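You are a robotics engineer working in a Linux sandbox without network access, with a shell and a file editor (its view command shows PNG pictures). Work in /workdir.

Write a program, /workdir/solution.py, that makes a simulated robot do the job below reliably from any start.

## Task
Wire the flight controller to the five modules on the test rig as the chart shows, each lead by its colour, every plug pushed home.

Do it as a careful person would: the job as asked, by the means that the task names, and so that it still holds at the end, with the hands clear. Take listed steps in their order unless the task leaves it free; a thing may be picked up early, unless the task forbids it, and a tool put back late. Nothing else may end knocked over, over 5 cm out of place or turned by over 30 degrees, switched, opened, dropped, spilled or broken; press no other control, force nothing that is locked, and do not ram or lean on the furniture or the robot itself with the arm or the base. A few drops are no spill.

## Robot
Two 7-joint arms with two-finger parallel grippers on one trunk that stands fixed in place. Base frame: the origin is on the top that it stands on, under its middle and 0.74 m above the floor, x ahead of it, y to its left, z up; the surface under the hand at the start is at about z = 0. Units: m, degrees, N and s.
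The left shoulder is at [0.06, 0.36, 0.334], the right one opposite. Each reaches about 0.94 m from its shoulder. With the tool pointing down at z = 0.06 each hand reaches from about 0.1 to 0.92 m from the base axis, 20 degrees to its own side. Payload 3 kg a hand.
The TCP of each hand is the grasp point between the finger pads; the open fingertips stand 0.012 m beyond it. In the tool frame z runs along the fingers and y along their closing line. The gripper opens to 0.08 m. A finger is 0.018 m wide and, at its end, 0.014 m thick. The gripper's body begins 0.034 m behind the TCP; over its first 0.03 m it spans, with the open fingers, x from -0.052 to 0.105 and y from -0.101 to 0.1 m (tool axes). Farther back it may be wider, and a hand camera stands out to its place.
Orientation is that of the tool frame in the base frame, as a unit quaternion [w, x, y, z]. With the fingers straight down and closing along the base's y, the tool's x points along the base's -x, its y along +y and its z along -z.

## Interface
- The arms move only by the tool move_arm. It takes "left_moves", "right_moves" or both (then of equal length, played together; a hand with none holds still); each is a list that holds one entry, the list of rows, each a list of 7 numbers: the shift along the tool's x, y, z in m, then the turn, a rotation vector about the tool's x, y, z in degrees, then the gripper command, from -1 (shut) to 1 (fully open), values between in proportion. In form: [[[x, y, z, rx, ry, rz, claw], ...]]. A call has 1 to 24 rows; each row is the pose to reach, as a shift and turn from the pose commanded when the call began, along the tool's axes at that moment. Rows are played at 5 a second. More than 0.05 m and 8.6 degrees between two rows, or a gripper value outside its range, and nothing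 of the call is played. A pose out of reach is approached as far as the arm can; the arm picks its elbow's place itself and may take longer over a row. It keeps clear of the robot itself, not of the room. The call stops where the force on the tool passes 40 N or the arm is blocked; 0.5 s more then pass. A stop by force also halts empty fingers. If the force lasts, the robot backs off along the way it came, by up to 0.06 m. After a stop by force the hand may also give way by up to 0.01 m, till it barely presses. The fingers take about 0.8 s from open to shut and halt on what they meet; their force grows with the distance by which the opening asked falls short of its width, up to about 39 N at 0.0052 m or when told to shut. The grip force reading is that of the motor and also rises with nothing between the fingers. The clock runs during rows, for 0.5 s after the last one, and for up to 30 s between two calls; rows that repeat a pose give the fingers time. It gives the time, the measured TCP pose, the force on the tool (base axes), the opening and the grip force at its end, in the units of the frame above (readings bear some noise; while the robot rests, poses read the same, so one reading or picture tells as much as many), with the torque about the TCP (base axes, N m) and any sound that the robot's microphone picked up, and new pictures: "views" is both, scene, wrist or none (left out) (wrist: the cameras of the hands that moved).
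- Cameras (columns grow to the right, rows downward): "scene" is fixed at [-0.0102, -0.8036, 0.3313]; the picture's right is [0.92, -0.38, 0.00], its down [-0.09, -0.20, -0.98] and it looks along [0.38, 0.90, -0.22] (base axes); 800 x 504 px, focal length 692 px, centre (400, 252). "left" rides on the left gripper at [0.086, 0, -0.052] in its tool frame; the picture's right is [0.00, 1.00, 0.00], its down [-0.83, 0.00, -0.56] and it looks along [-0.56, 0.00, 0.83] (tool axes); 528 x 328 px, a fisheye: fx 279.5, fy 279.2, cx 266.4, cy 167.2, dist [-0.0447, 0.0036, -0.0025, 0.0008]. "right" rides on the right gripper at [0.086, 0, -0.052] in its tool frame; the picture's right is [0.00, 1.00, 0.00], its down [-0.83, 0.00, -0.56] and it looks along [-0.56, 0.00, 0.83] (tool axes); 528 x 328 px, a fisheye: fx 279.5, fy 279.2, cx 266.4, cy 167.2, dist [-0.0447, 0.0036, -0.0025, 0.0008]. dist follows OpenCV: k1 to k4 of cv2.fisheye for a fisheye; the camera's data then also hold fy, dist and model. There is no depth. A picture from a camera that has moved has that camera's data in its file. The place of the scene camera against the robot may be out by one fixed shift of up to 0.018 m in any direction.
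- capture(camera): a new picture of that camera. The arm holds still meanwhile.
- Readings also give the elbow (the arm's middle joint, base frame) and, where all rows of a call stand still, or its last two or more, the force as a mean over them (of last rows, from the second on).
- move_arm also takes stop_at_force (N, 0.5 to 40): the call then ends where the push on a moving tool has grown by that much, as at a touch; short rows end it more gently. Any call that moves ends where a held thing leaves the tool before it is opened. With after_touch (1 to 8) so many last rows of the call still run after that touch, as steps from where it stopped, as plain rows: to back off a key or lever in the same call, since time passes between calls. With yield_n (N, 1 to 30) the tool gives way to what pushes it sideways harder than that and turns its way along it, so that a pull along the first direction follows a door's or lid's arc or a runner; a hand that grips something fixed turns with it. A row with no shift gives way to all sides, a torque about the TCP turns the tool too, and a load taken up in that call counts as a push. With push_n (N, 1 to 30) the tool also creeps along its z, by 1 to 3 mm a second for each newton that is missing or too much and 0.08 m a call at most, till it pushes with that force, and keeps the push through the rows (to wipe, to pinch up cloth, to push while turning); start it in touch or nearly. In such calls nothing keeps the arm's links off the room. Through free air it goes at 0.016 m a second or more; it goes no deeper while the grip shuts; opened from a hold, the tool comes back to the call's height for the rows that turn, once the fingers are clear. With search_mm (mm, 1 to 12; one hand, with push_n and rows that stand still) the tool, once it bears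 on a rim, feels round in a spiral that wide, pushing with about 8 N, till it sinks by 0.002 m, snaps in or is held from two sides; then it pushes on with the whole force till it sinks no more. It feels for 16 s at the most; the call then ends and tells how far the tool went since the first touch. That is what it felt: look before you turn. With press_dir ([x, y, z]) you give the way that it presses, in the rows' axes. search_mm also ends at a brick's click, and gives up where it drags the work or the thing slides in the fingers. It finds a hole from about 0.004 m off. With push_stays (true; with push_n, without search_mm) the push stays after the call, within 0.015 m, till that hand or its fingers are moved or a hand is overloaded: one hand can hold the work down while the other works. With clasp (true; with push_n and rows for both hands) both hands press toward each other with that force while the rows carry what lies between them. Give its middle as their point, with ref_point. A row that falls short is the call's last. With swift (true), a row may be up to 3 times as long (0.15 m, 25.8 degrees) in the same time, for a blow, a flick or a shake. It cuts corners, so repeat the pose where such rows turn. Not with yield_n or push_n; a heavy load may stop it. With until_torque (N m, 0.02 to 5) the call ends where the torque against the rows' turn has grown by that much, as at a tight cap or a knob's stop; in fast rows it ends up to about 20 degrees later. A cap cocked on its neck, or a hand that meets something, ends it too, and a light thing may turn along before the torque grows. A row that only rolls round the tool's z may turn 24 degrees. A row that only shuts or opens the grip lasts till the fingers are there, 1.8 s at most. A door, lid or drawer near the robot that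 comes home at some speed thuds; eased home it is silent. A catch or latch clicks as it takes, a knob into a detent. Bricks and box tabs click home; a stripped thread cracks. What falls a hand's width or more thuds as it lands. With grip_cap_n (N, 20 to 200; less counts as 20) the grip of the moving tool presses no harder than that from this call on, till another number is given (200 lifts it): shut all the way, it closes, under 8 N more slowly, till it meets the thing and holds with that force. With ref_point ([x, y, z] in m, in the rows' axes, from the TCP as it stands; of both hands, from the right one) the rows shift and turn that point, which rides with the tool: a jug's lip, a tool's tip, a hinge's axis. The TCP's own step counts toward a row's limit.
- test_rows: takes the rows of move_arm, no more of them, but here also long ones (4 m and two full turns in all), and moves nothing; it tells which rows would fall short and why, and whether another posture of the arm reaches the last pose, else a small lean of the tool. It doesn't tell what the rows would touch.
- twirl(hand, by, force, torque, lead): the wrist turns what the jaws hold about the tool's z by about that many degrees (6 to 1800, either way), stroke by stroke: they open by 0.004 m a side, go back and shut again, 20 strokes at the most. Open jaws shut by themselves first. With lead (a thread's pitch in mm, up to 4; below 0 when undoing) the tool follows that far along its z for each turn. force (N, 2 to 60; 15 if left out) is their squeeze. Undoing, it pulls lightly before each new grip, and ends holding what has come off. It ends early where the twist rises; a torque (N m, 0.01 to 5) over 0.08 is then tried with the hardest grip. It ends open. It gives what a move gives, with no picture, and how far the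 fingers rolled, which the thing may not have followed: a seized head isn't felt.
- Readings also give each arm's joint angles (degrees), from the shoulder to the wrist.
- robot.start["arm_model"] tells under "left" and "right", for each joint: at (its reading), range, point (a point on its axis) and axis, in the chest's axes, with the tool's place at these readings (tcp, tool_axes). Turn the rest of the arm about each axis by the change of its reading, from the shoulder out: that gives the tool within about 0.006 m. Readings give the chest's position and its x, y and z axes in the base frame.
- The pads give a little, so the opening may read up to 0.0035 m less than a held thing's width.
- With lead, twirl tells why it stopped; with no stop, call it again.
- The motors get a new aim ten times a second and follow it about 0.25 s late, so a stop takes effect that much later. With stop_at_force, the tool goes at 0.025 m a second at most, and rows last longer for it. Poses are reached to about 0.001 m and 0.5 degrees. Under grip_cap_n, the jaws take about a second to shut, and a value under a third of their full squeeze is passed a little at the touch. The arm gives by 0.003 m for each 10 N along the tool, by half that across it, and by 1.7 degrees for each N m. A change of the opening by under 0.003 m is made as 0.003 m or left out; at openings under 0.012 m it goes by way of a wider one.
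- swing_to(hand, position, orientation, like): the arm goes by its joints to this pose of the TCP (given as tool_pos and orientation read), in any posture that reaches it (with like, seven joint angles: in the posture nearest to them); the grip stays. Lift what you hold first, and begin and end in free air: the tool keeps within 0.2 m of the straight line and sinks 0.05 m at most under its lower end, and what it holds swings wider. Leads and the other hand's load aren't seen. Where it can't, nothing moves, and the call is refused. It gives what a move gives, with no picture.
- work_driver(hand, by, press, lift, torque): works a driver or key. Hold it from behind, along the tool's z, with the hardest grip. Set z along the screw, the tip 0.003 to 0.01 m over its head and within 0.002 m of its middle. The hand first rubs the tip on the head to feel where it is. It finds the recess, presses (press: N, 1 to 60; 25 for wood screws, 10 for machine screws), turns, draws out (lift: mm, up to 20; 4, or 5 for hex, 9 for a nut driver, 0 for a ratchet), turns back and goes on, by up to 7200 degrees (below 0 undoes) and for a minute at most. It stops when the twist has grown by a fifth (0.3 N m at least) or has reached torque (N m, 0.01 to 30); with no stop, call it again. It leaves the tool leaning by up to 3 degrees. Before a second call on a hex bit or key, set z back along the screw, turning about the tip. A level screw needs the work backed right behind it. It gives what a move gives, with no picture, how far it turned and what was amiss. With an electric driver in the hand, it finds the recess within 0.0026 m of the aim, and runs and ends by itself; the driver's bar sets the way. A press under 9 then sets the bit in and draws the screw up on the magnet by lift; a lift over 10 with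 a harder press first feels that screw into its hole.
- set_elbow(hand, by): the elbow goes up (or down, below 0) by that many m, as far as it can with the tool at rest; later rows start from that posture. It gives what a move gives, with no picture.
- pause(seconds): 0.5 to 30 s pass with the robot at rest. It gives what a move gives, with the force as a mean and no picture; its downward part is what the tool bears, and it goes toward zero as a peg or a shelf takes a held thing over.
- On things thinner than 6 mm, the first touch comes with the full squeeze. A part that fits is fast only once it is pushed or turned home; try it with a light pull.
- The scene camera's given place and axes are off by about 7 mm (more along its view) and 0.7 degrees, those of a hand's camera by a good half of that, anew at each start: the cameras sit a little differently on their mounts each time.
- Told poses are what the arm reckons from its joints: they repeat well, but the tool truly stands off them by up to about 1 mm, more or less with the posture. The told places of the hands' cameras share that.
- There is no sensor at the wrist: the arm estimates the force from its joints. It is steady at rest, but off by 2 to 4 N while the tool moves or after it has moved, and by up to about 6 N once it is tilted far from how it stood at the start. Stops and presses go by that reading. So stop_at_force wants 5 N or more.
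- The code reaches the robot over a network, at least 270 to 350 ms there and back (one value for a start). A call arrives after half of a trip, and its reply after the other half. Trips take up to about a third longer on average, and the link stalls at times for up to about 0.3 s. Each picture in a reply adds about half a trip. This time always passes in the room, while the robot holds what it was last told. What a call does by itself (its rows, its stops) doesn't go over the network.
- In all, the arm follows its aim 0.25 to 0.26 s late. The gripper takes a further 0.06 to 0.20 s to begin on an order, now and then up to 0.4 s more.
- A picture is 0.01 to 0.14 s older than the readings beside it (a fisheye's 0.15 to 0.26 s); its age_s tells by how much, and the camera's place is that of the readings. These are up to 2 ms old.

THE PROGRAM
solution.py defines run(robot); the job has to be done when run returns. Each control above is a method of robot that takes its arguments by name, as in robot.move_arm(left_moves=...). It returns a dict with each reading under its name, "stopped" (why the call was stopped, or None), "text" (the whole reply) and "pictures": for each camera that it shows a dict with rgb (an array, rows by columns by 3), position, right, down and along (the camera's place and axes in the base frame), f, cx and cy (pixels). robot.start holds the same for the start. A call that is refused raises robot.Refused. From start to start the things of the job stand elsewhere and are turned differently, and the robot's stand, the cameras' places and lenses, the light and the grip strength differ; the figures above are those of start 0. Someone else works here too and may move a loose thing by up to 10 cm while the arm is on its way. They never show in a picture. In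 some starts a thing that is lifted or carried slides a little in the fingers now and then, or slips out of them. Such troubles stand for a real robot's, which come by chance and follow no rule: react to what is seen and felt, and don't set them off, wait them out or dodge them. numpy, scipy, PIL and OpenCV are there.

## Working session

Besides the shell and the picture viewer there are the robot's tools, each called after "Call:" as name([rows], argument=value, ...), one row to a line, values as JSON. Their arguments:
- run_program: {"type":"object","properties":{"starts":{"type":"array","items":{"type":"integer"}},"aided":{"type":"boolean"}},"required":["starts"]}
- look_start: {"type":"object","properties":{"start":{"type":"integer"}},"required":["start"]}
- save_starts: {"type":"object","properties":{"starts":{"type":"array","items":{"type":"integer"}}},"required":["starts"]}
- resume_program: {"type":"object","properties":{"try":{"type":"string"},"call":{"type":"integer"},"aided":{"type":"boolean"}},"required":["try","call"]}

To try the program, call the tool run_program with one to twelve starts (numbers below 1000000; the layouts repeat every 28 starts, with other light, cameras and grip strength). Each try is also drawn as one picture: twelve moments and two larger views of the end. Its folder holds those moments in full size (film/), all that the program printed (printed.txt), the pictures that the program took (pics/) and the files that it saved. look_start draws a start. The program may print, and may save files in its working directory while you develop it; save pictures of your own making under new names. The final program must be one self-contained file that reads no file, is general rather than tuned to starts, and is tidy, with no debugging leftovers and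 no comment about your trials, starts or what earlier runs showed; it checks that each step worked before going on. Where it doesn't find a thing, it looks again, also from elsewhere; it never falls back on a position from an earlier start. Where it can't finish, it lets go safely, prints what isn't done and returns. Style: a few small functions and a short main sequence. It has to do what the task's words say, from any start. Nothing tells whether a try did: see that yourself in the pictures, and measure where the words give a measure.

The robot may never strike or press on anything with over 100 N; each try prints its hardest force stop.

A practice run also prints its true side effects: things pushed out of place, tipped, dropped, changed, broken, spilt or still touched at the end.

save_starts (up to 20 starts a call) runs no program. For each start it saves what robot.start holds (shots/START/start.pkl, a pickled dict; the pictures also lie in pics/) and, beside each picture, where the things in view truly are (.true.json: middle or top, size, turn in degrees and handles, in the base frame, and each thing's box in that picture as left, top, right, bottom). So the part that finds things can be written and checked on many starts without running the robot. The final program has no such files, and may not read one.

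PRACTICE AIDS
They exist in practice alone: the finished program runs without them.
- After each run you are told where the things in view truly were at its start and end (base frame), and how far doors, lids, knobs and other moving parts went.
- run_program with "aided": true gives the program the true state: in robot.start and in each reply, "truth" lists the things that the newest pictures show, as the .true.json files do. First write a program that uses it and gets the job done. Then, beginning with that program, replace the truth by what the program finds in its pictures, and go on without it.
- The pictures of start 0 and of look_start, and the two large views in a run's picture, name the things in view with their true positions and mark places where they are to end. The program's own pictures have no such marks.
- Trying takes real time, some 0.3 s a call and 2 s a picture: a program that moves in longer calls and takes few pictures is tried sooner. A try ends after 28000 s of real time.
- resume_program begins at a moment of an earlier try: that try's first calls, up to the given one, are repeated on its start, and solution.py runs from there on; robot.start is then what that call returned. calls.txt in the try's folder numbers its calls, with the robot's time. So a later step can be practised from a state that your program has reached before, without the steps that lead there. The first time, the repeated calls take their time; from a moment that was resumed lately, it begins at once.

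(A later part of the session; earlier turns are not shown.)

```bash
cd /workdir; cat dev/parts/d_hand.py
```

```text
# ---------------------------------------------------------------- picking up and laying down

Grasp = namedtuple("Grasp", "hand tilt turn")
# A lead is lifted by one plug till the hand is over top; its other plug comes down at landing.
Hoist = namedtuple("Hoist", "top landing")

HAND_OUTLINE = np.vstack([grid((-0.052,), np.linspace(-0.04, 0.04, 5), (-0.034, -0.1)),
                          grid((-0.042, 0.042), (-0.07, 0.07), (-0.034, -0.1)),
                          grid((-0.033, 0.033), (-0.1, 0.1), (-0.034, -0.1)),
                          grid((0.105,), (-0.03, 0.03), (-0.05,)),
                          grid((-0.009, 0.009), (-0.032, 0.032), (0.012,))])
FINGER = grid(np.linspace(-0.012, 0.008, 11), np.linspace(0.013, 0.031, 9))
HOVER_Z = 0.065
CARRY_Z = 0.075
HOIST_Z = 0.48


def beside_rig(x, y):
    return abs(y) > RIG_END + (0.03 if x > 0.04 else 0.1)


def grasp_pose(plug, grasp, gap=0.0015, along=0.0):
    """The hand's pose round a plug, with the fingertips this far above its underside."""
    sin, cos = np.sin(np.radians(grasp.tilt)), np.cos(np.radians(grasp.tilt))
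    place = [along - 0.003 - 0.012 * sin, 0, 0.012 * cos + 0.009 * abs(sin) + gap - HALF_HEIGHT]
    return plug_frame(plug, grasp.turn) @ tool(place, 0, grasp.tilt)


def clear_of_rig(hand_pose, seated):
    """Whether the hand keeps off the modules and its fingers off the plugs in these sockets."""
    x, y, z = apply(hand_pose, HAND_OUTLINE).T
    on_rig = ((abs(y) < np.where(x < 0.07, RIG_END, 0.25)) & (z < 0.15)
              & (x > np.where(z > 0.065, 0.003, -0.005)))
    x, y, _ = apply(hand_pose, grid((-0.009, 0.009), np.linspace(-0.03, 0.03, 7), (0.006,))).T
    return not on_rig.any() and not any(((x > -0.03) & (abs(y - SOCKETS[index].y) < 0.012)).any()
                                        for index in seated)


def crowding(table, plug, along=0.0, inward=0.0):
    """How much of the place for each finger is taken by leads."""
    return np.array([table.clutter(plug, (FINGER + [along, -inward, 0]) * [1, side, 1])
                     for side in (1, -1)])


def covered(table, plug):
    return table.clutter(plug, BODY * 0.9, other_than(plug.colour)) > 0.04


def viewpoint(plug):
    """The hand's pose that brings its camera right above the plug."""
    x = min(plug.x + 0.05, 0.16 if beside_rig(plug.x, plug.y) else 0.0)
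    return tool([x, plug.y, 0.15], 0, np.interp(x, [0.09, 0.16], [-22, -12]))


def look_closely(arms, hand, plug):
    """Finds the plug again from nearby; gives it and the map of its surroundings."""
    arms.take_turn(hand, *viewpoint(plug)[:2, 3])
    view, = arms.look({hand: viewpoint(plug)})
    table = Table([view], (plug.x - 0.11, plug.y - 0.11), (plug.x + 0.11, plug.y + 0.11), 0.0008)
    near = [p for p in table.plugs(plug.colour) if np.hypot(p.x - plug.x, p.y - plug.y) < 0.012]
    note("close", table=table, plugs=near, plug=plug, views=[view])  # DEV
    if not near:
        raise Setback(f"the {plug.colour} plug is no longer where it was")
    return near[0], table


def above(hand_pose):
    """The same pose higher up: over the aerials near the rig, but low near the shoulders."""
    return at_height(hand_pose, np.interp(hand_pose[0, 3], [-0.13, -0.08], [0.08, 0.16]))


def body_mask(view, colour):
    return view.mask("pale" if colour == "white" else colour)


def find_sleeve(view, colour, expected, lowest, highest):
    """Where the black sleeve leaves a plug's back, in the plug's expected frame, or None."""
    value = np.log(view.rgb.max(2) + 0.2)
    arc = np.radians(np.linspace(-10, 190, 15))
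    ring = np.stack([0 * arc, np.cos(arc), np.sin(arc)], 1)
    cell = 0.00015
    backs = grid((-HALF_LENGTH,), np.arange(-0.003, 0.003, cell), np.arange(lowest, highest, cell))

    def around(image, off):
        places = apply(expected, backs[:, None] + ring * (RELIEF_RADIUS + off))
        return view.sample(image, places).mean(1)

    darkness = around(value, 0.0012) - around(value, -0.0009)
    outline = around(value, 0.0005) - around(value, -0.0005)
    on_body = around(body_mask(view, colour), 0.0015) + 0.1
    best = np.argmax(outline * ramp(darkness, 0, 0.6) * on_body)
    return backs[best] if darkness[best] >= 0.3 else None


def look_from_behind(arms, plug, grasp):
    """Gives the plug with its pitch, as a kink in its cord may prop its back up."""
    down = grasp_pose(plug, grasp)
    arms.openings[grasp.hand] = 0.035
    arms.move({grasp.hand: above(down)})
    view, = arms.look({grasp.hand: at_height(down, HOVER_Z + 0.002 * grasp.tilt)}, step=0.025)
    back = find_sleeve(view, plug.colour, plug_frame(plug), -0.003, 0.021)
    rise = 0 if back is None else max(back[2], 0)
    note("behind", back=back if back is None else back[1:] * 1000, views=[view], colour=plug.colour, expected=plug_frame(plug))  # DEV
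    return plug._replace(z=plug.z + rise / 2, pitch=-np.degrees(np.arcsin(rise / 0.03)))


def close_on(arms, hand, down, goal, opening):
    """Comes down with the fingers so far open, slides along to the goal and shuts them."""
    arms.openings[hand] = opening
    there = (arms.move({hand: above(down)})
             and arms.move({hand: at_height(down, HOVER_Z)}, step=0.025, rest=1)
             and arms.move({hand: moved(down, [0, 0, 0.01])}, stop_at_force=12)
             and arms.move({hand: down}, step=0.003, stop_at_force=12)
             and (down is goal or arms.move({hand: goal}, step=0.004, stop_at_force=12)))
    if not there:
        raise Setback("something was in the way of the fingers")
    arms.grip(hand, 0)


def holds_plug(arms, hand):
    return abs(arms.width(hand) - 0.0172) < 0.0013


def tip_over(arms, plug, grasp, seated, toward_rig):
    """Rolls a plug off its narrow side with one open finger, which rises as it pushes."""
    arms.grip(grasp.hand, 0.04)
    side = 1 if (arms.at(grasp.hand)[0, 1] > 0) == toward_rig else -1
    for across, gap in ((0.011, 0.008), (0.027, 0.021), (0.036, 0.016)):
        goal = grasp_pose(plug, grasp._replace(tilt=0), gap, 0.003) @ pose([0, across * side, 0])
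        if not (clear_of_rig(goal, seated)
                and arms.move({grasp.hand: goal}, step=0.003, stop_at_force=8)):
            break


def leaning_clear(plug, grasp, seated):
    """The grasp, leaning back as far as is needed to keep off the rig."""
    for extra in np.arange(0, 7 - plug.pitch, 2):
        leaning = grasp._replace(tilt=grasp.tilt + extra)
        if clear_of_rig(moved(grasp_pose(plug, leaning), [-0.004, 0, 0]), seated):
            return leaning
    raise Setback(f"the {plug.colour} plug lies too near the rig")


def pick(arms, plug, grasp, table, seated, tries):
    """Grips the plug by its sides, pushing off a lead on top; gives its frame in the hand."""
    grasp = leaning_clear(plug, grasp, seated)
    crowded = crowding(table, plug).max() > 0.02
    gap, entry = 0.005 if crowded else 0.0015, 0.0
    down = goal = grasp_pose(plug, grasp, gap)
    if covered(table, plug):
        entries = [along for along in np.arange(-0.045, 0.04, 0.005)
                   if clear_of_rig(grasp_pose(plug, grasp, gap, along), seated)]
        entry = min(entries, key=lambda a: crowding(table, plug, a).sum() + abs(a), default=0.0)
        down = grasp_pose(plug, grasp, gap, entry)
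    note("pick", grasp=grasp, gap=gap, entry=round(entry, 3), crowd=crowding(table, plug).round(2))  # DEV
    opening = (0.025 if crowded else 0.03) + 0.028 * abs(np.sin(np.radians(grasp.turn)))
    close_on(arms, grasp.hand, down, goal, opening)
    note("gripped", width=arms.width(grasp.hand), hand=grasp.hand, plug=plug, grasp=grasp)  # DEV
    if not holds_plug(arms, grasp.hand):
        tip_over(arms, plug, grasp, seated, tries % 2 == 1)
        raise Setback(f"the fingers did not close on the {plug.colour} plug's sides")
    lying = plug_frame(plug, grasp.turn)
    held = np.linalg.inv(arms.at(grasp.hand)) @ lying
    held[1, 3] = 0
    if entry < -0.004:
        arms.shift(grasp.hand, lying[:3, :3] @ [-0.03, 0, 0.002], step=0.005)
    return held


def off_rig(hand_pose, z):
    """The pose at another height, drawn back from the rig's face unless it is beside the rig."""
    x, y, _ = hand_pose[:3, 3]
    return frame([x if beside_rig(x, y) else min(x, -0.055), y, z], hand_pose[:3, :3])


def laying_out(landing, goal):
    """Poses that set a hanging plug down and draw its cord toward the goal, so it falls flat."""
    x, y = off_rig(goal, 0)[:2, 3] - landing
    line = pose([*landing, 0], np.degrees(np.arctan2(y, x)))
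    return [line @ frame([along, 0, z], goal[:3, :3])
            for along, z in ((0.015, HOIST_Z), (0.015, 0.42), (0.125, 0.36), (0.2, 0.29))]


def carry_path(start, goal, hoist=None):
    """Up and over the goal; with hoist, the whole lead is lifted and laid out again."""
    x, y = start[:2, 3]
    path = [at_height(start, CARRY_Z)]
    if hoist:
        path += [off_rig(start, 0.12), frame([*hoist.top, HOIST_Z], start[:3, :3]),
                 *laying_out(hoist.landing, goal), off_rig(goal, 0.16)]
    elif x > (room_to_turn := np.interp(start[1, 1], [0.3, 1], [-0.12, -0.065])):
        path.append(frame([room_to_turn, y, CARRY_Z], start[:3, :3]))
    return path + [off_rig(goal, CARRY_Z)]


def carry(arms, hand, path):
    width = arms.width(hand)
    for goal in path:
        there = arms.move({hand: goal}, stop_at_force=12)
        if arms.width(hand) < width - 0.002:
            raise Setback("the lead slipped out of the fingers")
        if not there and (arms.reading["stopped"] or goal is path[-1]):
            raise Setback("the hand did not get to where the lead goes")
    note("carried", hand=hand)  # DEV


def lay_down(arms, hand, goal, hoist=None):
    carry(arms, hand, carry_path(arms.at(hand), goal, hoist))
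    arms.move({hand: moved(goal, [0, 0, 0.015])}, stop_at_force=8)
    arms.move({hand: goal}, step=0.002, stop_at_force=7)


def let_go(arms, hand):
    """Opens the fingers, lower down if they hold a lead in the air, and rises clear."""
    if arms.openings[hand] == 0:
        if arms.width(hand) > 0.002 and arms.at(hand)[2, 3] > 0.05:
            arms.move({hand: off_rig(arms.at(hand), 0.022)}, step=0.005, stop_at_force=8)
        arms.grip(hand, np.clip(arms.width(hand) + 0.008, 0.014, 0.08))
    x, _, z = arms.at(hand)[:3, 3]
    if z < 0.06:
        arms.move({hand: moved(arms.at(hand), [-0.008 * (x > -0.05), 0, 0.035])}, step=0.008)
    arms.openings[hand] = 0.045
    top = off_rig(arms.at(hand), min(above(arms.at(hand))[2, 3], 0.13))
    for _ in range(4):
        if arms.move({hand: top}, stop_at_force=9) or not arms.reading["stopped"]:
            break
        top = off_rig(moved(top, [0.012, 0, 0]), top[2, 3])
    arms.move({hand: above(arms.at(hand))})


def cord_holds(table, plug, seated, spot):
    """Ways to pinch the plug's cord, pull it out and lay it down: the trouble and the poses."""
    stretch = grid(np.linspace(-0.01, 0.01, 9), (-0.003, 0, 0.003))
    for (count, place), turn, tilt, way in product(
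            enumerate(table.cord(plug)), (0, 20, -20, 40, -40), (0, 15, -12), (0, 180)):
        out = pose([0, 0, 0], place.heading)[:3, :3] @ [-0.04, 0, 0.004]
        out[0] = min(out[0], -0.01)
        place = place._replace(heading=(place.heading + turn + way + 180) % 360 - 180)
        start = grasp_pose(place, Grasp(None, tilt, 0), 0.0007, 0.003)
        if count > 0 and abs(place.heading) < 110 and clear_of_rig(start, seated):
            cost = (4 * crowding(table, place, 0.002, 0.007).sum() + 0.02 * count
                    + 4 * table.clutter(place, stretch, other_than(plug.colour))
                    + 0.005 * (abs(turn) + abs(tilt)) + 0.003 * way)
            yaw = 100 * np.sign(place.heading) - spot.heading if way else 0
            along = 0 if way else -0.022 - 0.004 * count
            end = grasp_pose(spot, Grasp(None, tilt, yaw), 0.004, along)
            pulled = moved(start, out)
            yield cost, [above(start), start, pulled, *carry_path(pulled, end), end]


def tow(arms, hand, poses):
    _, start, pulled, *_, end = poses
    close_on(arms, hand, start, start, 0.014)
    note("pinched", width=arms.width(hand), start=start[:3, 3], end=end[:3, 3])  # DEV
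    if not 0.001 < arms.width(hand) < 0.0065:
        raise Setback("the fingers did not close on the cord")
    carry(arms, hand, [pulled])
    lay_down(arms, hand, end)


# ---------------------------------------------------------------- pushing a plug in

GIVE = 0.0002  # metres that the hand is shifted to shed a newton of load


def fit_held(view, colour, expected):
    """A held plug's frame, from its black sleeve and its far top edge, or None."""
    back = find_sleeve(view, colour, expected, -0.009, 0.009)
    if back is None:
        return None
    plugs = [expected @ pose(back, 0, pitch) @ pose([HALF_LENGTH, 0, 0])
             for pitch in np.arange(-45, 45, 0.2)]
    plugs = [plug for plug in plugs if (view.camera - plug)[:3, 3] @ plug[:3, 2] > HALF_HEIGHT]
    heights = HALF_HEIGHT + np.array([-0.0012, -0.0004, 0.0004, 0.0012])
    edge = grid((HALF_LENGTH,), np.linspace(-0.005, 0.005, 9), heights)
    places = np.array([apply(plug, edge) for plug in plugs]).reshape(-1, 9, 4, 3)
    steps = [np.diff(view.sample(channel, places[:, :, 1:3]))[..., 0].mean(1)
             for channel in cv2.split(view.rgb)]
    inside, _, _, outside = view.sample(body_mask(view, colour), places).mean(1).T
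    edges = np.linalg.norm(steps, axis=0) * np.minimum.accumulate(inside) * (1 - outside) ** 2
    note("held", back=back[1:] * 1000, pitch=lean(np.linalg.inv(expected) @ plugs[edges.argmax()]), edge=edges.max(), views=[view], colour=colour, expected=expected)  # DEV
    return plugs[edges.argmax()] if edges.max() >= 0.03 else None


def holding(held, place):
    """The hand's pose that puts the plug level with its tip at place."""
    return pose(np.subtract(place, [TIP, 0, 0])) @ np.linalg.inv(held)


def lean(held):
    return np.degrees(np.arcsin(held[2, 0]))


def check_lean(held, colour, index):
    if not SOCKETS[index].tilt <= lean(held) < 33:
        raise Setback(f"the {colour} plug sits at a bad angle in the fingers")


def sight(arms, hand, colour, index, held):
    """Sees plug and socket in one picture; gives the plug's frame in the hand and the hole."""
    seen = None
    for drop in (0.0015, 0, 0.003):
        low = socket_place(index) - [0.017, 0, 0.0005 * lean(held) + drop]
        view, = arms.look({hand: holding(held, low)}, step=0.008)
        if not holds_plug(arms, hand):
            raise Setback("the plug slipped out of the fingers")
        seen = fit_held(view, colour, arms.at(hand) @ held)
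        hole = find_socket(view, socket_place(index), 0.004)
        note("sight", hole=None if hole is None else (hole - socket_place(index)) * 1000, hand=hand, seen=seen)  # DEV
        if seen is not None:
            held = np.linalg.inv(arms.at(hand)) @ seen
            check_lean(held, colour, index)
            if hole is not None:
                return held, hole
    return held, socket_place(index)


def feel(arms, hand, index, held):
    """Touches the wall beside the socket with the tip, to learn how far that stands out."""
    wall = socket_place(index) + [0, 0.0045, 0]
    arms.move({hand: holding(held, wall - [0.014, 0, 0])}, step=0.005)
    touched = not arms.shift(hand, [0.023, 0, 0], step=0.001, stop_at_force=6)
    depth = apply(arms.at(hand) @ held, [TIP, 0, 0])[0]
    note("feel", touched=touched, depth=depth * 1000)  # DEV
    arms.shift(hand, [-0.012, 0, 0], step=0.004)
    if not touched or depth > 0.006:
        raise Setback("the plug has slid back in the fingers")
    return held @ pose([-depth, 0, 0])


def push(arms, hand, held, hole):
    """Lines the plug up and pushes it in step by step; tells whether it snapped home."""
    before = holding(held, hole - [0.003, 0, 0])
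    arms.move({hand: holding(held, hole - [0.009, 0, 0])}, step=0.005)
    for _ in range(2):
        arms.move({hand: before}, step=0.003, rest=1)
        if np.linalg.norm((arms.at(hand) - before)[1:3, 3]) < 0.0004:
            break
    return press(arms, hand, held, 0.006)


def press(arms, hand, held, first):
    """Pushes the plug on step by step, giving way sideways; tells whether it snapped home."""
    free, latched = arms.force(hand), arms.latched
    for step in (first, *[0.0025] * 12):
        arms.shift(hand, [step, *(arms.force(hand) - free)[1:] * GIVE], step=0.001)
        depth = apply(arms.at(hand) @ held, [TIP, 0, 0])[0]
        force = free[0] - arms.force(hand)[0]
        note("push", depth=depth * 1000, force=arms.force(hand) - free, snap=arms.latched > latched)  # DEV
        if arms.latched > latched:
            arms.shift(hand, [0.001, 0, 0])
            break
        if force > 34 or arms.reading["stopped"] or (force > 17 and depth < 0.002):
            break
    for _ in range(2):
        arms.shift(hand, (arms.force(hand) - free) * GIVE, step=0.003)
        note("relax", force=arms.force(hand) - free)  # DEV
    return arms.latched > latched


def plug_in(arms, hand, colour, index, held):
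    """Aims the held plug at the socket and pushes, a little off the aim if that fails."""
    for attempt, nudge in enumerate(((0, 0), (0, 0), (0, -1), (0, 1), (1, 0), (-1, 0))):
        seen, hole = sight(arms, hand, colour, index, held)
        if attempt or abs(apply(np.linalg.inv(held) @ seen, [TIP, 0, 0])[2]) > 0.002:
            seen, hole = sight(arms, hand, colour, index, feel(arms, hand, index, seen))
        held = seen
        if push(arms, hand, held, hole + np.array([0, *nudge]) * 0.0013):
            arms.grip(hand, 0.025)
            return
        arms.shift(hand, [-0.018, 0, 0], step=0.003)
    raise Setback(f"the {colour} plug did not go into {SOCKETS[index].name}")
```

```bash
cd /workdir; cat dev/parts/e_plan.py; cat dev/parts/z_dev.py; cat dev/build.py
```

```text
# ---------------------------------------------------------------- what to do next

# A plug goes into its socket or, without one, onto the spot.
Step = namedtuple("Step", "plug grasp socket spot hoist", defaults=[None] * 4)


def standing_out(views, colour, index):
    """How far the back of a plug in this socket stands from the face, or None without a plug."""
    view = min(views, key=lambda view: abs(view.camera[1, 3] - SOCKETS[index].y))
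    xs = np.arange(-0.008, -0.05, -0.0005)
    top = grid(xs, (-0.006, -0.005, 0.005, 0.006), (HALF_HEIGHT,)) + socket_place(index)
    fill = view.sample(view.mask(colour), top).reshape(len(xs), -1).mean(1)
    if fill[(xs < -0.012) & (xs > -0.022)].mean() < 0.6:
        return None
    return -xs[np.argmax((fill < 0.5) & (xs < -0.02))]


def survey(arms, wiring, elsewhere):
    """Looks down; gives the table's map and how far the plugs seen in their sockets stand out."""
    x, y, z, tilt = ((-0.03, 0, 0.26, -30), (-0.1, 0.04, 0.26, -15),
                     (-0.08, -0.04, 0.3, -28))[elsewhere % 3]
    stations = {hand: {"middle": tool([x, y + 0.12 * side, z], 0, tilt),
                       "end": tool([x, y + 0.35 * side, z], 0, tilt),
                       "beside": tool([0.05, y + 0.48 * side, z], 0, -10)}
                for hand, side in SIDES.items()}
    for hand in sorted(SIDES, key=lambda hand: SIDES[hand] * arms.at(hand)[1, 3]):
        arms.swing(hand, stations[hand]["end"])
    arms.openings = {hand: 0.08 for hand in SIDES}
    views = []
    for left, right in (("middle", "beside"), ("beside", "middle"), ("end", "end")):
        views += arms.look({"left": stations["left"][left], "right": stations["right"][right]})
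    table = Table(views, (-0.36, -0.62), (0.22, 0.62), 0.0015)
    outs = [standing_out(views, colour, index) for index, colour in enumerate(wiring)]
    note("survey", table=table, views=views, outs=[o and round(o * 1000, 1) for o in outs], wiring=wiring, latched=arms.latched)  # DEV
    return table, {index: out for index, out in enumerate(outs) if out is not None}


def tilts_for(index):
    """The leans of the hand that suit a socket, or laying a plug down; the best first."""
    if index is None:
        return [4, -10, 14, -20, 25]
    return [tilt for tilt in (12, 0, 22, 25) if tilt >= SOCKETS[index].tilt + 3]


def at_socket(index, tilt=None):
    """The hand's pose when it has pushed a plug into this socket."""
    tilt = tilts_for(index)[0] if tilt is None else tilt
    return tool(socket_place(index) + [-0.017, 0, 0.008], 0, tilt)


def target(step):
    """The hand's pose at the end of the step."""
    if step.socket is not None:
        return at_socket(step.socket, step.grasp.tilt)
    turn = 100 * np.sign(step.grasp.turn) if abs(step.grasp.turn) > 90 else 0
    return grasp_pose(step.spot, step.grasp._replace(turn=turn))


def route(step):
    """The poses that the hand passes in the step."""
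    start, goal = grasp_pose(step.plug, step.grasp), target(step)
    return [above(start), start, *carry_path(start, goal, step.hoist), goal]


class Planner:
    """So that no loose plug gets shut in under a lead that is plugged in, the leads are first
    laid beside the rig, the topmost first, and then fetched and wired one by one."""

    def __init__(self, arms, table, wiring, seated):
        self.arms, self.table, self.seated = arms, table, seated
        self.ends = {c: [i for i, colour in enumerate(wiring) if colour == c] for c in LEADS}
        self.empty = {c: [i for i in self.ends[c] if i not in seated] for c in LEADS}
        self.unwired = [c for c in LEADS if self.empty[c]]
        self.loose = {c: plugs[:len(self.empty[c])] for c in self.unwired
                      if (plugs := list(filter(self.is_loose, table.plugs(c))))}
        self.in_front = [c for c, plugs in self.loose.items() if len(self.empty[c]) == 2
                         and not any(plug.x > 0.04 for plug in plugs)]
        self.spots = cache(self.spots)

    def is_loose(self, plug):
        """Whether what looks like a plug is neither in a socket nor part of an arm's foot."""
        return (all(np.hypot(plug.x + 0.01, plug.y - SOCKETS[index].y) > 0.02
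                    for index in self.seated.intersection(self.ends[plug.colour]))
                and all(np.hypot(*(plug[1:3] - self.arms.foot(hand))) > 0.11 for hand in SIDES))

    def other_end(self, plug):
        others = [(p.x, p.y) for p in self.loose[plug.colour] if p != plug]
        others += [(-0.034, SOCKETS[i].y) for i in self.ends[plug.colour] if i in self.seated]
        return others[0] if others else (min(plug.x - 0.05, -0.15), plug.y)

    def next_lead(self, failures):
        """A half wired lead, else one to be laid aside, else the next from the middle out."""
        def rank(colour):
            outer = max(abs(SOCKETS[index].y) for index in self.ends[colour])
            burden = sum(min(max(self.table.lies_on(other, colour)
                                 - self.table.lies_on(colour, other), 0), 8)
                         for other in self.loose if other != colour) / 8
            if len(self.empty[colour]) == 1:
                return burden
            if colour in self.in_front:
                far_out = any(abs(plug.y) > RIG_END for plug in self.loose[colour])
                return 10 + burden - outer - 0.3 * far_out
            return 20 + burden + outer

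        return min(self.loose, key=lambda colour: rank(colour) + 15 * (len(failures[colour]) // 6))

    def own_socket(self, plug):
        """The socket that leaves the lead untwisted: its cord keeps the curl that it lay in."""
        def curl(end):
            x, y = np.subtract(self.other_end(end), end[1:3])
            return np.sin(np.arctan2(y, x) - np.radians(end.heading))

        right = sum(curl(end) if end == plug else -curl(end) for end in self.loose[plug.colour]) > 0
        return self.ends[plug.colour][int(right)]

    def spots(self, colour, index, y, anchor, swerve=0.0):
        """Places near y for a plug on its way to a socket, each with the trouble of fetching it.
        The lead's other end is at anchor; by swerve its cord turns the plug away from there."""
        rows = grid(np.arange(-0.23, -0.09, 0.015), y + np.arange(-0.12, 0.13, 0.02))
        ways = rows[:, :2] - anchor
        rows[:, 2] = swerve * np.degrees(np.arctan2(ways[:, 1], ways[:, 0]))
        spans = np.linalg.norm(ways, axis=1)
        costs = (3 * self.table.nearness(other_than(colour), rows[:, :2]) + 2 * abs(rows[:, 1] - y)
                 + 20 * abs(spans - spans.clip(0.21 if swerve else 0.08, 0.27))
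                 + 2 * ramp(rows[:, 0] + self.arms.rig[0, 3], 0.3, 0.18) ** 2)
        spots = []
        for cost, row in zip(costs, rows):
            fetches = [[tool([*row[:2], CARRY_Z], row[2], tilt), at_socket(index, tilt)]
                       for tilt in tilts_for(index)[:2]]
            strain = min(self.arms.strain(hand, poses) for hand, poses in product(SIDES, fetches))
            spots.append((cost + strain, Plug(colour, *row)))
        return sorted(spots)

    def free_spot(self, plug, y, hand):
        """The trouble of laying a plug down near y with this hand, and the best place for it."""
        spots = self.spots(plug.colour, self.empty[plug.colour][0], y, self.other_end(plug))
        return min((cost + self.arms.strain(hand, [tool([spot.x, spot.y, CARRY_Z], 0, 15)]), spot)
                   for cost, spot in spots[:40])

    def landing(self, colour, hand, first):
        """The trouble of plugging one end in with this hand, and the best place for the other."""
        second, = set(self.ends[colour]) - {first}
        spots = self.spots(colour, second, SOCKETS[second].y, (-0.055, SOCKETS[first].y), 0.5)
        return min((cost + self.arms.strain(hand, laying_out((x, y), at_socket(first))), (x, y))
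                   for cost, (_, x, y, *_) in spots[:40])

    def hoisting(self, plug, hand, landing):
        """The trouble and the way of lifting a lead so that its other plug is dragged little."""
        ideal = laid([*self.other_end(plug), plug.heading], grid((0.085,), (0,)))[0, 0]
        top = self.arms.within(hand, (min(ideal[0], 0), ideal[1]), 0)
        return 10 * np.linalg.norm(top - ideal), Hoist(tuple(top), landing)

    def parking(self, plug, hand):
        """The trouble and the step of laying a lead beside the rig, on this hand's side."""
        places = grid((0.13,), SIDES[hand] * np.arange(0.44, 0.565, 0.01))[:, :2]
        costs = (6 * self.table.nearness(other_than(plug.colour), places)
                 + 8 * (abs(places[:, 1]) - 0.44))
        x, y = places[costs.argmin()]
        first = self.own_socket(plug)
        later = self.landing(plug.colour, hand, first)[0] + min(
            self.arms.strain(hand, [off_rig(goal, CARRY_Z), goal])
            for goal in (at_socket(first, tilt) for tilt in tilts_for(first)))
        drag, hoist = self.hoisting(plug, hand, (x - 0.3, y - 0.03 * SIDES[hand]))
        step = Step(plug, spot=Plug(plug.colour, x, y, 0), hoist=hoist)
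        return costs.min() + min(later, 8) + drag, step

    def first_end(self, plug, hand, first):
        """The trouble and the step of plugging one end in, the other landing before its socket."""
        cost, landing = self.landing(plug.colour, hand, first)
        drag, hoist = self.hoisting(plug, hand, landing)
        twisted = first != self.own_socket(plug)
        return cost + drag + 10 * twisted, Step(plug, socket=first, hoist=hoist)

    def aims(self, plug, hand):
        """What this hand might do with the plug, each with its trouble."""
        empty = self.empty[plug.colour]
        if len(empty) == 1:
            cost, spot = self.free_spot(plug, SOCKETS[empty[0]].y, hand)
            return [(0, Step(plug, socket=empty[0])), (cost + 3, Step(plug, spot=spot))]
        cost, step = self.parking(plug, hand)
        if plug.colour in self.in_front and len(self.in_front) > 1:
            return [(cost, step)]
        aims = [self.first_end(plug, hand, first) for first in empty]
        return aims + [(cost + 4, step)] * (plug.colour in self.in_front)

    def grasps(self, aim, hand):
        """The grips that keep the hand clear of the rig, each with its trouble."""
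        plug = aim.plug
        awkward = (3 * covered(self.table, plug) + 2 * crowding(self.table, plug).sum()
                   + abs(plug.heading) / 90)
        turns = list(dict.fromkeys(-np.clip(plug.heading, -turn, turn) for turn in (0, 12, 25)))
        if aim.spot and not aim.hoist and abs(plug.heading) > 90:
            turns.append(-180 * np.sign(plug.heading))
        for (count, tilt), turn in product(enumerate(tilts_for(aim.socket)), turns):
            grasp = Grasp(hand, tilt, turn)
            if clear_of_rig(grasp_pose(plug, grasp), self.seated):
                yield awkward + 0.25 * count + min(abs(turn), 40) / 30, grasp

    def steps(self, colour, failed):
        """The ways to go on with a lead, the best first; those like one that failed come later."""
        found = []
        for plug, hand in product(self.loose[colour], SIDES):
            for cost, aim in self.aims(plug, hand):
                for trouble, grasp in self.grasps(aim, hand):
                    step = aim._replace(grasp=grasp)
                    strain = self.arms.strain(hand, route(step))
                    repeats = sum(alike(step, other) for other in failed if other)
                    if strain < 12:
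                        found.append((cost + trouble + strain + repeats, step))
        found.sort(key=lambda option: option[0])
        note("options", best=[(round(c, 1), s) for c, s in found[:1]], loose=[p for v in self.loose.values() for p in v])  # DEV
        return [step for _, step in found]


def alike(step, other):
    """From 0 for steps with different plugs to 2 for the same step."""
    same_plug = np.hypot(step.plug.x - other.plug.x, step.plug.y - other.plug.y) < 0.02
    return same_plug * (0.5 + 0.5 * (step.grasp.hand == other.grasp.hand)
                        + 0.5 * (step.grasp == other.grasp) + 0.5 * (step.socket == other.socket))


# ---------------------------------------------------------------- the job

def bring(arms, planner, step, plug, table, tries):
    """Picks the plug up and plugs it in or lays it down."""
    hand = step.grasp.hand
    try:
        if step.socket is not None:
            plug = look_from_behind(arms, plug, step.grasp)
        held = pick(arms, plug, step.grasp, table, planner.seated, tries)
        if step.socket is None:
            return lay_down(arms, hand, target(step), step.hoist)
        try:
            check_lean(held, plug.colour, step.socket)
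            goal = holding(held, socket_place(step.socket) - [0.017, 0, 0])
            carry(arms, hand, carry_path(arms.at(hand), goal, step.hoist))
            plug_in(arms, hand, plug.colour, step.socket, held)
        except Setback:
            if holds_plug(arms, hand):
                _, spot = planner.free_spot(step.plug, SOCKETS[step.socket].y, hand)
                lay_down(arms, hand, grasp_pose(spot, step.grasp._replace(turn=0)))
            raise
        planner.seated.add(step.socket)
    finally:
        let_go(arms, hand)


def pull_clear(arms, planner, plug):
    """Tows a plug that cannot be gripped where it lies to a free spot, by the cord."""
    viewer = min(SIDES, key=lambda hand: arms.strain(hand, [viewpoint(plug)]))
    seen, table = look_closely(arms, viewer, plug)
    spots = {hand: planner.free_spot(plug, plug.y, hand)[1] for hand in SIDES}
    ways = [(cost + arms.strain(hand, poses), hand, poses) for hand in SIDES
            for cost, poses in cord_holds(table, seen, planner.seated, spots[hand])]
    for _, hand, poses in sorted(ways, key=lambda way: way[0])[:15]:
        arms.take_turn(hand, plug.x, plug.y)
        if arms.reaches(hand, poses):
            try:
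                return tow(arms, hand, poses)
            finally:
                let_go(arms, hand)
    raise Setback(f"the {plug.colour} lead offers no hold")


def advance(arms, planner, colour, failed):
    """Takes the best step with a lead that the arm can do; after two setbacks in a row it tows
    the lead by its cord. failed collects the steps tried since the lead last got on."""
    steps = planner.steps(colour, failed) if len(failed) % 3 < 2 else []
    failed.append(steps[0] if steps else None)
    for (hand, plug), group in groupby(steps[:10], lambda step: (step.grasp.hand, step.plug)):
        seen, table = look_closely(arms, hand, plug)
        for step in group:
            if arms.reaches(hand, route(step._replace(plug=seen))):
                failed[-1] = step
                note("step", step=step)  # DEV
                bring(arms, planner, step, seen, table, len(failed))
                if step.socket is not None or step.hoist:
                    failed.clear()
                failed.extend([None] * (-len(failed) % 3))
                return
    plugs = planner.loose[colour]
    pull_clear(arms, planner, plugs[len(failed) % len(plugs)])


def press_home(arms, colour, index, out):
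    """Grips a plug that may have come loose in its socket and pushes it again."""
    plug = Plug(colour, HALF_LENGTH - out, SOCKETS[index].y, 0, z=SOCKET_Z)
    goal = grasp_pose(plug, Grasp(None, tilts_for(index)[0], 0))
    hand = min(SIDES, key=lambda hand: arms.strain(hand, [goal]))
    arms.take_turn(hand, -0.06, plug.y)
    arms.openings[hand] = 0.027
    try:
        if (arms.move({hand: moved(goal, [-0.03, 0, 0.06])})
                and arms.move({hand: moved(goal, [-0.005, 0, 0.025])}, stop_at_force=12)
                and arms.move({hand: goal}, stop_at_force=12)):
            arms.grip(hand, 0)
            if holds_plug(arms, hand):
                press(arms, hand, np.linalg.inv(goal) @ plug_frame(plug), 0.0025)
            arms.grip(hand, 0.027)
    finally:
        let_go(arms, hand)


def wire(arms, wiring, seated):
    """Works plug by plug, each time from a new look; seated keeps the sockets that are done."""
    pressed, failures, misses = set(), {colour: [] for colour in LEADS}, 0
    for rounds_left in range(40, -1, -1):
        table, outs = survey(arms, wiring, misses + sum(map(len, failures.values())))
        seated.update(outs)
        if arms.latched < len(seated):
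            seated.intersection_update(outs)
        doubtful = seated - pressed if arms.latched < len(seated) else set()
        if not rounds_left or misses > 3 or (len(seated) == len(SOCKETS) and not doubtful):
            return
        planner = Planner(arms, table, wiring, seated)
        try:
            if planner.loose and (len(planner.loose) == len(planner.unwired) or misses > 1):
                misses, colour = 0, planner.next_lead(failures)
                advance(arms, planner, colour, failures[colour])
            elif doubtful and not planner.unwired:
                index = max(doubtful, key=outs.get)
                pressed.add(index)
                press_home(arms, wiring[index], index, outs[index])
            else:
                misses += 1
        except (Setback, arms.robot.Refused) as setback:
            print(f"Trying again: {setback}.")


def run(robot):
    arms, seated = Arms(robot), set()
    try:
        find_rig(arms)
        wire(arms, read_chart(arms), seated)
    except (Setback, robot.Refused) as setback:
        print(f"Giving up: {setback}.")
    for hand in SIDES:
        arms.step_aside(hand)
    empty = [socket.name for index, socket in enumerate(SOCKETS) if index not in seated]
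    if empty:
        print(f"Not plugged in: {', '.join(empty)}.")
    elif arms.latched < len(SOCKETS):
        print("All plugs are in their sockets, but one was not heard to snap home.")
    else:
        print("All five leads are plugged in.")


# DEVHOOKS
import pickle as _pk, os as _os
_LOG = []; _TXT = []; _ST = dict(n=0, arms=None)
_COL = dict(red=(255, 0, 0), yellow=(255, 255, 0), green=(0, 255, 0), blue=(60, 60, 255), white=(255, 255, 255), black=(0, 0, 0))
_print = print
def print(*a):
    _say('PRINT ' + ' '.join(map(str, a))); _print('[%d]' % _ST['n'], *a)
def _say(s):
    with open('notes.txt', 'a') as f: f.write('%3d %s\n' % (_ST['n'], s))
def _f(v):
    if isinstance(v, Plug): return '%s(%.0f,%.0f,%.0f s%.2f)' % (v.colour[0], v.x * 1e3, v.y * 1e3, v.heading, v.score)
    if isinstance(v, Step): return '%s %s %s%s' % (_f(v.plug), _f(v.grasp), v.socket if v.spot is None else '>%.0f,%.0f' % (v.spot.x * 1e3, v.spot.y * 1e3), ' ^%.0f,%.0f' % tuple(np.array(v.hoist[1]) * 1e3) if v.hoist else '')
    if isinstance(v, Grasp): return '%s/%d/%d' % (v.hand, v.tilt, v.turn)
    if isinstance(v, np.ndarray): return '[' + ' '.join('%.3g' % (round(x, 4)) for x in v.ravel()) + ']'
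    if isinstance(v, (float, np.floating)): return '%.3g' % v
    if isinstance(v, (list, tuple)): return '(' + ' '.join(map(_f, v)) + ')'
    if isinstance(v, dict): return ' '.join('%s:%s' % (k, _f(x)) for k, x in v.items())
    return str(v)
def _plain(v):
    if isinstance(v, View): return dict(hand=v.hand, camera=v.camera, pic=v.lens)
    if isinstance(v, (list, tuple)): return [_plain(x) for x in v]
    if isinstance(v, dict): return {k: _plain(x) for k, x in v.items()}
    return v
def note(tag, **k):
    arms = k.pop('arms', None); k.pop('table', None); A = _ST['arms']
    if 'hand' in k: k['at'] = A.at(k['hand'])
    if tag in ('gripped', 'survey', 'sight', 'carried'): k['J'] = ' | '.join(' '.join('%d' % a for a in A.reading[h + '_joint angles']) for h in ([k['hand']] if 'hand' in k else SIDES))
    if tag == 'survey': k['t'] = int(A.reading['clock'])
    with open('log.pkl', 'ab') as f: _pk.dump(dict(_plain(k), tag=tag, n=_ST['n'], truth=_ST.get('truth'), rig=A.rig), f)
    _say(tag + ' ' + _f({a: b for a, b in k.items() if a not in ('views', 'expected', 'rig', 'mounts', 'wiring', 'seen', 'at', 'hand')}))
class _Proxy:
    def __init__(s, r): s._r = r; s.start = r.start; s.Refused = r.Refused; _ST['aided'] = 'truth' in r.start
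    def __getattr__(s, name):
        def call(**k):
            d = getattr(s._r, name)(**k); _ST['n'] += 1
            if d.get('truth'): _ST['truth'] = d['truth']
            extra = [l[:150] for l in d['text'].split('\n') if l.startswith('heard') and 'snap' not in l or ('reach' in l or 'short' in l) and 'every row' not in l]
            if name != 'set_elbow' and (d.get('stopped') or extra): _say('   ! %s %s %s' % (name, d.get('stopped') or '', extra))
            return d
        return call
_run, _init, _move = run, Arms.__init__, Arms.move
def _init2(s, r): _init(s, r); _ST['arms'] = s
def _move2(s, goals, *a, **k):
    ok = _move(s, goals, *a, **k)
    if not ok: _say('   ! move missed ' + _f({h: (g[:3, 3], row_between(s.at(h), g), s.force(h)) for h, g in goals.items()}))
    return ok
Arms.__init__, Arms.move = _init2, _move2
def run(robot):
    _run(_Proxy(robot))
    _print('clock', _ST['arms'].reading['clock'], 'calls', _ST['n'])
import sys,glob,re
P='/workdir/dev/parts/'
core=''.join(open(f).read() for f in sorted(glob.glob(P+'[a-e]_*.py')))
if len(sys.argv)>1 and sys.argv[1]=='final':
    out=''.join(l for l in core.splitlines(True) if not l.rstrip().endswith('# DEV'))
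else:
    out=core+open(P+'z_dev.py').read()+(open(sys.argv[1]).read() if len(sys.argv)>1 else '')
compile(out,'s','exec'); open('/workdir/solution.py','w').write(out); print(len(out.splitlines()),'lines')
```

```bash
cd /workdir; cat dev/ed.py; cat dev/mkx.py; cat dev/x_go.py; cat dev/t12.py | head -60; cat dev/ls.py; cat dev/tl.py; ls runs | tail -20
```

```text
def sub(p,*pairs):
    p='/workdir/dev/parts/'+p; s=open(p).read()
    for a,b in pairs:
        assert s.count(a)==1,(p,a,s.count(a))
        s=s.replace(a,b)
    open(p,'w').write(s)
# usage: mkx.py RUN exp.py : builds solution with an experiment that knows that run's calibration
exec(open('/workdir/dev/lib.py').read())
import subprocess
l=[l for l in load(sys.argv[1]) if l['tag']=='calibrated'][-1]
head='''
def resumed(robot):
    arms = Arms(_Proxy(robot)); arms.rig = np.array(%r); arms.mounts = {k: np.array(v) for k, v in %r.items()}
    return arms
WIRING = 'blue green yellow blue red green white yellow white red'.split()
def plug_truth(arms, colour, camera='scene'):
    d = arms.robot.capture(camera=camera); T = d.get('truth'); T = T['things'] if isinstance(T, dict) else T
    out = []
    for t in T or []:
        if t['name'] == colour + ' plug':
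            p = apply(np.linalg.inv(arms.rig), t['centre']) * 1000
            out.append('(%%d,%%d,%%d yaw%%s tilt%%s z%%s)' %% (*p, t.get('yaw'), t.get('tilt'), t.get('foot_top_z')))
    return ' '.join(out)
'''%(l['rig'].tolist(),{k:v.tolist() for k,v in l['mounts'].items()})
open('/tmp/x.py','w').write(head+open(sys.argv[2]).read())
subprocess.run(['python3','/workdir/dev/build.py','/tmp/x.py'])
ROUNDS = 3
def run(robot):
    arms = resumed(robot); _ST['arms'] = arms
    seated = set()
    global survey
    old = survey; count = [0]
    def survey(*a):
        count[0] += 1
        if count[0] > ROUNDS: raise Setback('end')
        r = old(*a)
        if count[0] == 1: arms.latched = len(r[1])
        return r
    try: wire(arms, WIRING, seated)
    except Setback: pass
    print(seated, arms.latched)
    for hand in SIDES: arms.step_aside(hand)
exec(open('/workdir/dev/lib.py').read())
import os,collections
def meas(views,colour,index):
    view = min(views, key=lambda view: abs(view.camera[1, 3] - SOCKETS[index].y))
    xs = np.arange(-0.008, -0.05, -0.0001)
    top = grid(xs, (-0.006, -0.005, 0.005, 0.006), (HALF_HEIGHT,)) + socket_place(index)
    f = view.sample(view.mask(colour), top).reshape(len(xs), -1); fill=f.mean(1)
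    if fill[(xs < -0.012) & (xs > -0.022)].mean() < 0.6: return None
    return [-xs[np.argmax((fill < t) & (xs < -0.02))]*1000 for t in (0.4,0.5,0.7)]
H=[]
for d in sorted(glob.glob('/workdir/runs/027_*')+glob.glob('/workdir/runs/030_*')):
    S=collections.defaultdict(list)
    for l in load(os.path.basename(d)):
        if l['tag']=='survey':
            V=[mkview(v) for v in l['views']]; st=round(V[0].camera[0,3],2)
            for i,c in enumerate(l['wiring']):
                m=meas(V,c,i)
                if m: S[0 if st>-0.1 else st,i].append(m)
    H.append((d[-3:],S))
pickle.dump(H,open('/tmp/H.pkl','wb'))
for k in range(3):
    last=[np.array(v)[-1,k]-v[0][k] for d,S in H for (st,i),v in S.items() if st==0]
    anyr=[(d,st,i,round(np.array(v)[:,k].max()-v[0][k],1),round(v[-1][k]-v[0][k],1)) for d,S in H for (st,i),v in S.items() if np.array(v)[:,k].max()-v[0][k]>1.0]
    print(k,np.percentile(last,[1,50,90,95,99]),len(anyr),' '.join('%s/%s/%s:%s,%s'%a for a in anyr)[:600])
import re,glob,sys,numpy as np,collections
R=collections.defaultdict(list)
for d in sorted(sum((glob.glob('/workdir/runs/%s_*'%r) for r in sys.argv[1:]),[])):
    L=open(d+'/notes.txt').read().split('\n'); pend=None; cyc=[]
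    for l in L:
        if ' survey ' in l: cyc.append(dict(n=int(re.search(r'latched:(\d+)',l).group(1)),step=None,loose=''))
        elif cyc and ' step ' in l: cyc[-1]['step']=re.search(r'step:(\w)\((\S+) .*\) (\w+)/\S+ (\S+)(?: \^(\S+))?',l).groups()
        elif cyc and ' options ' in l: cyc[-1]['loose']=l.split('loose:')[1]
    for i,c in enumerate(cyc[:-1]):
        s=c['step']
        if s and s[4] and s[3][0]!='>' and cyc[i+1]['n']>c['n']:
            k=next((j for j in range(i+2,len(cyc)) if cyc[j]['n']>cyc[i+1]['n']),len(cyc))-i-2
            m=re.search(s[0]+r'\((\S+) ',cyc[i+1]['loose']); x,y=map(int,s[4].split(','))
            R[(s[0]+s[3],x)].append((k,y,m.group(1) if m else '?'))
for k in sorted(R):
    v=R[k]; print(k,len(v),'extra %.2f'%np.mean([min(a[0],5) for a in v]),' '.join('%d:%d>%s'%a for a in v if a[0])[:150])
import sys,re,glob
# usage: tl.py RUN [from to] : one line per cycle
d=glob.glob('/workdir/runs/'+sys.argv[1]+('*' if '_' not in sys.argv[1] else ''))[0]
a,b=(int(sys.argv[2]),int(sys.argv[3])) if len(sys.argv)>3 else (0,9999)
line='';nt=0;pu=[]
def flush():
    global line,nt,pu
    if line: print(line+(' tests-%d'%nt if nt else ''))
    line='';nt=0
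for l in open(d+'/notes.txt'):
    n=int(l.split()[0]); t=l.split(None,1)[1].strip()
    if not a<=n<=b: continue
    t=re.sub(r' s[\d.]+\)',')',t)
    if t.startswith('survey'):
        flush(); o=re.search(r'outs:\((.*?)\)',t).group(1).split(); line='%d %s L%s'%(n,''.join('.' if x=='None' else '#' for x in o),re.search(r'latched:(\S+)',t).group(1))
    elif t.startswith('options'):
        m=re.search(r'best:\(\((\S+) ',t); line+=' $'+(m.group(1) if m else 'none')
    elif t.startswith('step'): line+=' '+t[10:].replace('left','L').replace('right','R')
    elif t.startswith('behind'):
        m=re.search(r'back:\[(\S+) (\S+)\]',t); line+=' b?' if not m else ' b%s'%m.group(2) if abs(float(m.group(2)))>1 else ''
    elif t.startswith('refused'): line+=' REFUSED'
    elif t.startswith('pick'): line+=(' crowd'+re.search(r'crowd:(.*)',t).group(1) if '[0 0]' not in t else '')+(' e'+re.search(r'entry:(\S+)',t).group(1) if not re.search(r'entry:-?0 ',t) else '')
    elif t.startswith(('gripped','pinched')):
        w=float(re.search(r'width:(\S+)',t).group(1))*1e3
        if abs(w-17.1)>.5: line+=' %s%.1f'%(t[0],w)
    elif t.startswith('held'):
        m=re.search(r'back:\[(\S+) (\S+)\] pitch:(\S+)',t); 
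        if max(abs(float(m.group(1))),abs(float(m.group(2))))>2.2 or abs(float(m.group(3)))>5: line+=' held(%s,%s,%s)'%m.groups()
    elif t.startswith('sight') and 'None' in t: line+=' nohole'
    elif t.startswith('feel'): line+=' feel'+re.search(r'depth:(\S+)',t).group(1)
    elif t.startswith('push'):
        pu.append(t)
        if 'snap:True' in t: line+=' SNAP%d/%s'%(len(pu),re.search(r'force:\[(\S+)',t).group(1)); pu=[]
    elif t.startswith('! test_rows'): nt+=1
    elif t.startswith('! move missed'):
        m=re.search(r'missed (\w)\w+:\(\[(.*?)\] \[(.*?)\] \[(.*?)\]',t); g,w,f=([float(x) for x in m.group(i).split()] for i in (2,3,4))
        line+=' [%d>%d,%d,%d short%d F%d,%d,%d]'%(n,*[x*1e3 for x in g],1e3*sum(x*x for x in w[:3])**.5,*f)
    elif t.startswith('! move_arm'):
        if 'limit at' in t: line+=' !!'+re.search(r'limit at (\d+)',t).group(1)+'N'
        elif 'changed by' in t: line+=' !f'
        elif 'out of reach' in t: line+=' !reach('+(re.search(r': ([^:;]*); short',t) or re.search('(.)',t)).group(1)[-18:]+')'
        elif 'heard' not in t: line+=' !'+t[11:70]
        if 'heard' in t: line+=' '+re.search(r"heard[^']*",t).group(0)
    elif t.startswith('swing'): line+=' SWING'
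    elif t.startswith('PRINT'): line+=' => '+t[6:].replace('Trying again: ','')[:34]
flush()
027_start143
027_start147
027_start148
027_start150
027_start152
027_start159
028_start137
029_start137
030_start141
030_start144
030_start145
030_start146
030_start149
030_start151
030_start153
030_start154
030_start155
030_start156
030_start157
030_start158
```

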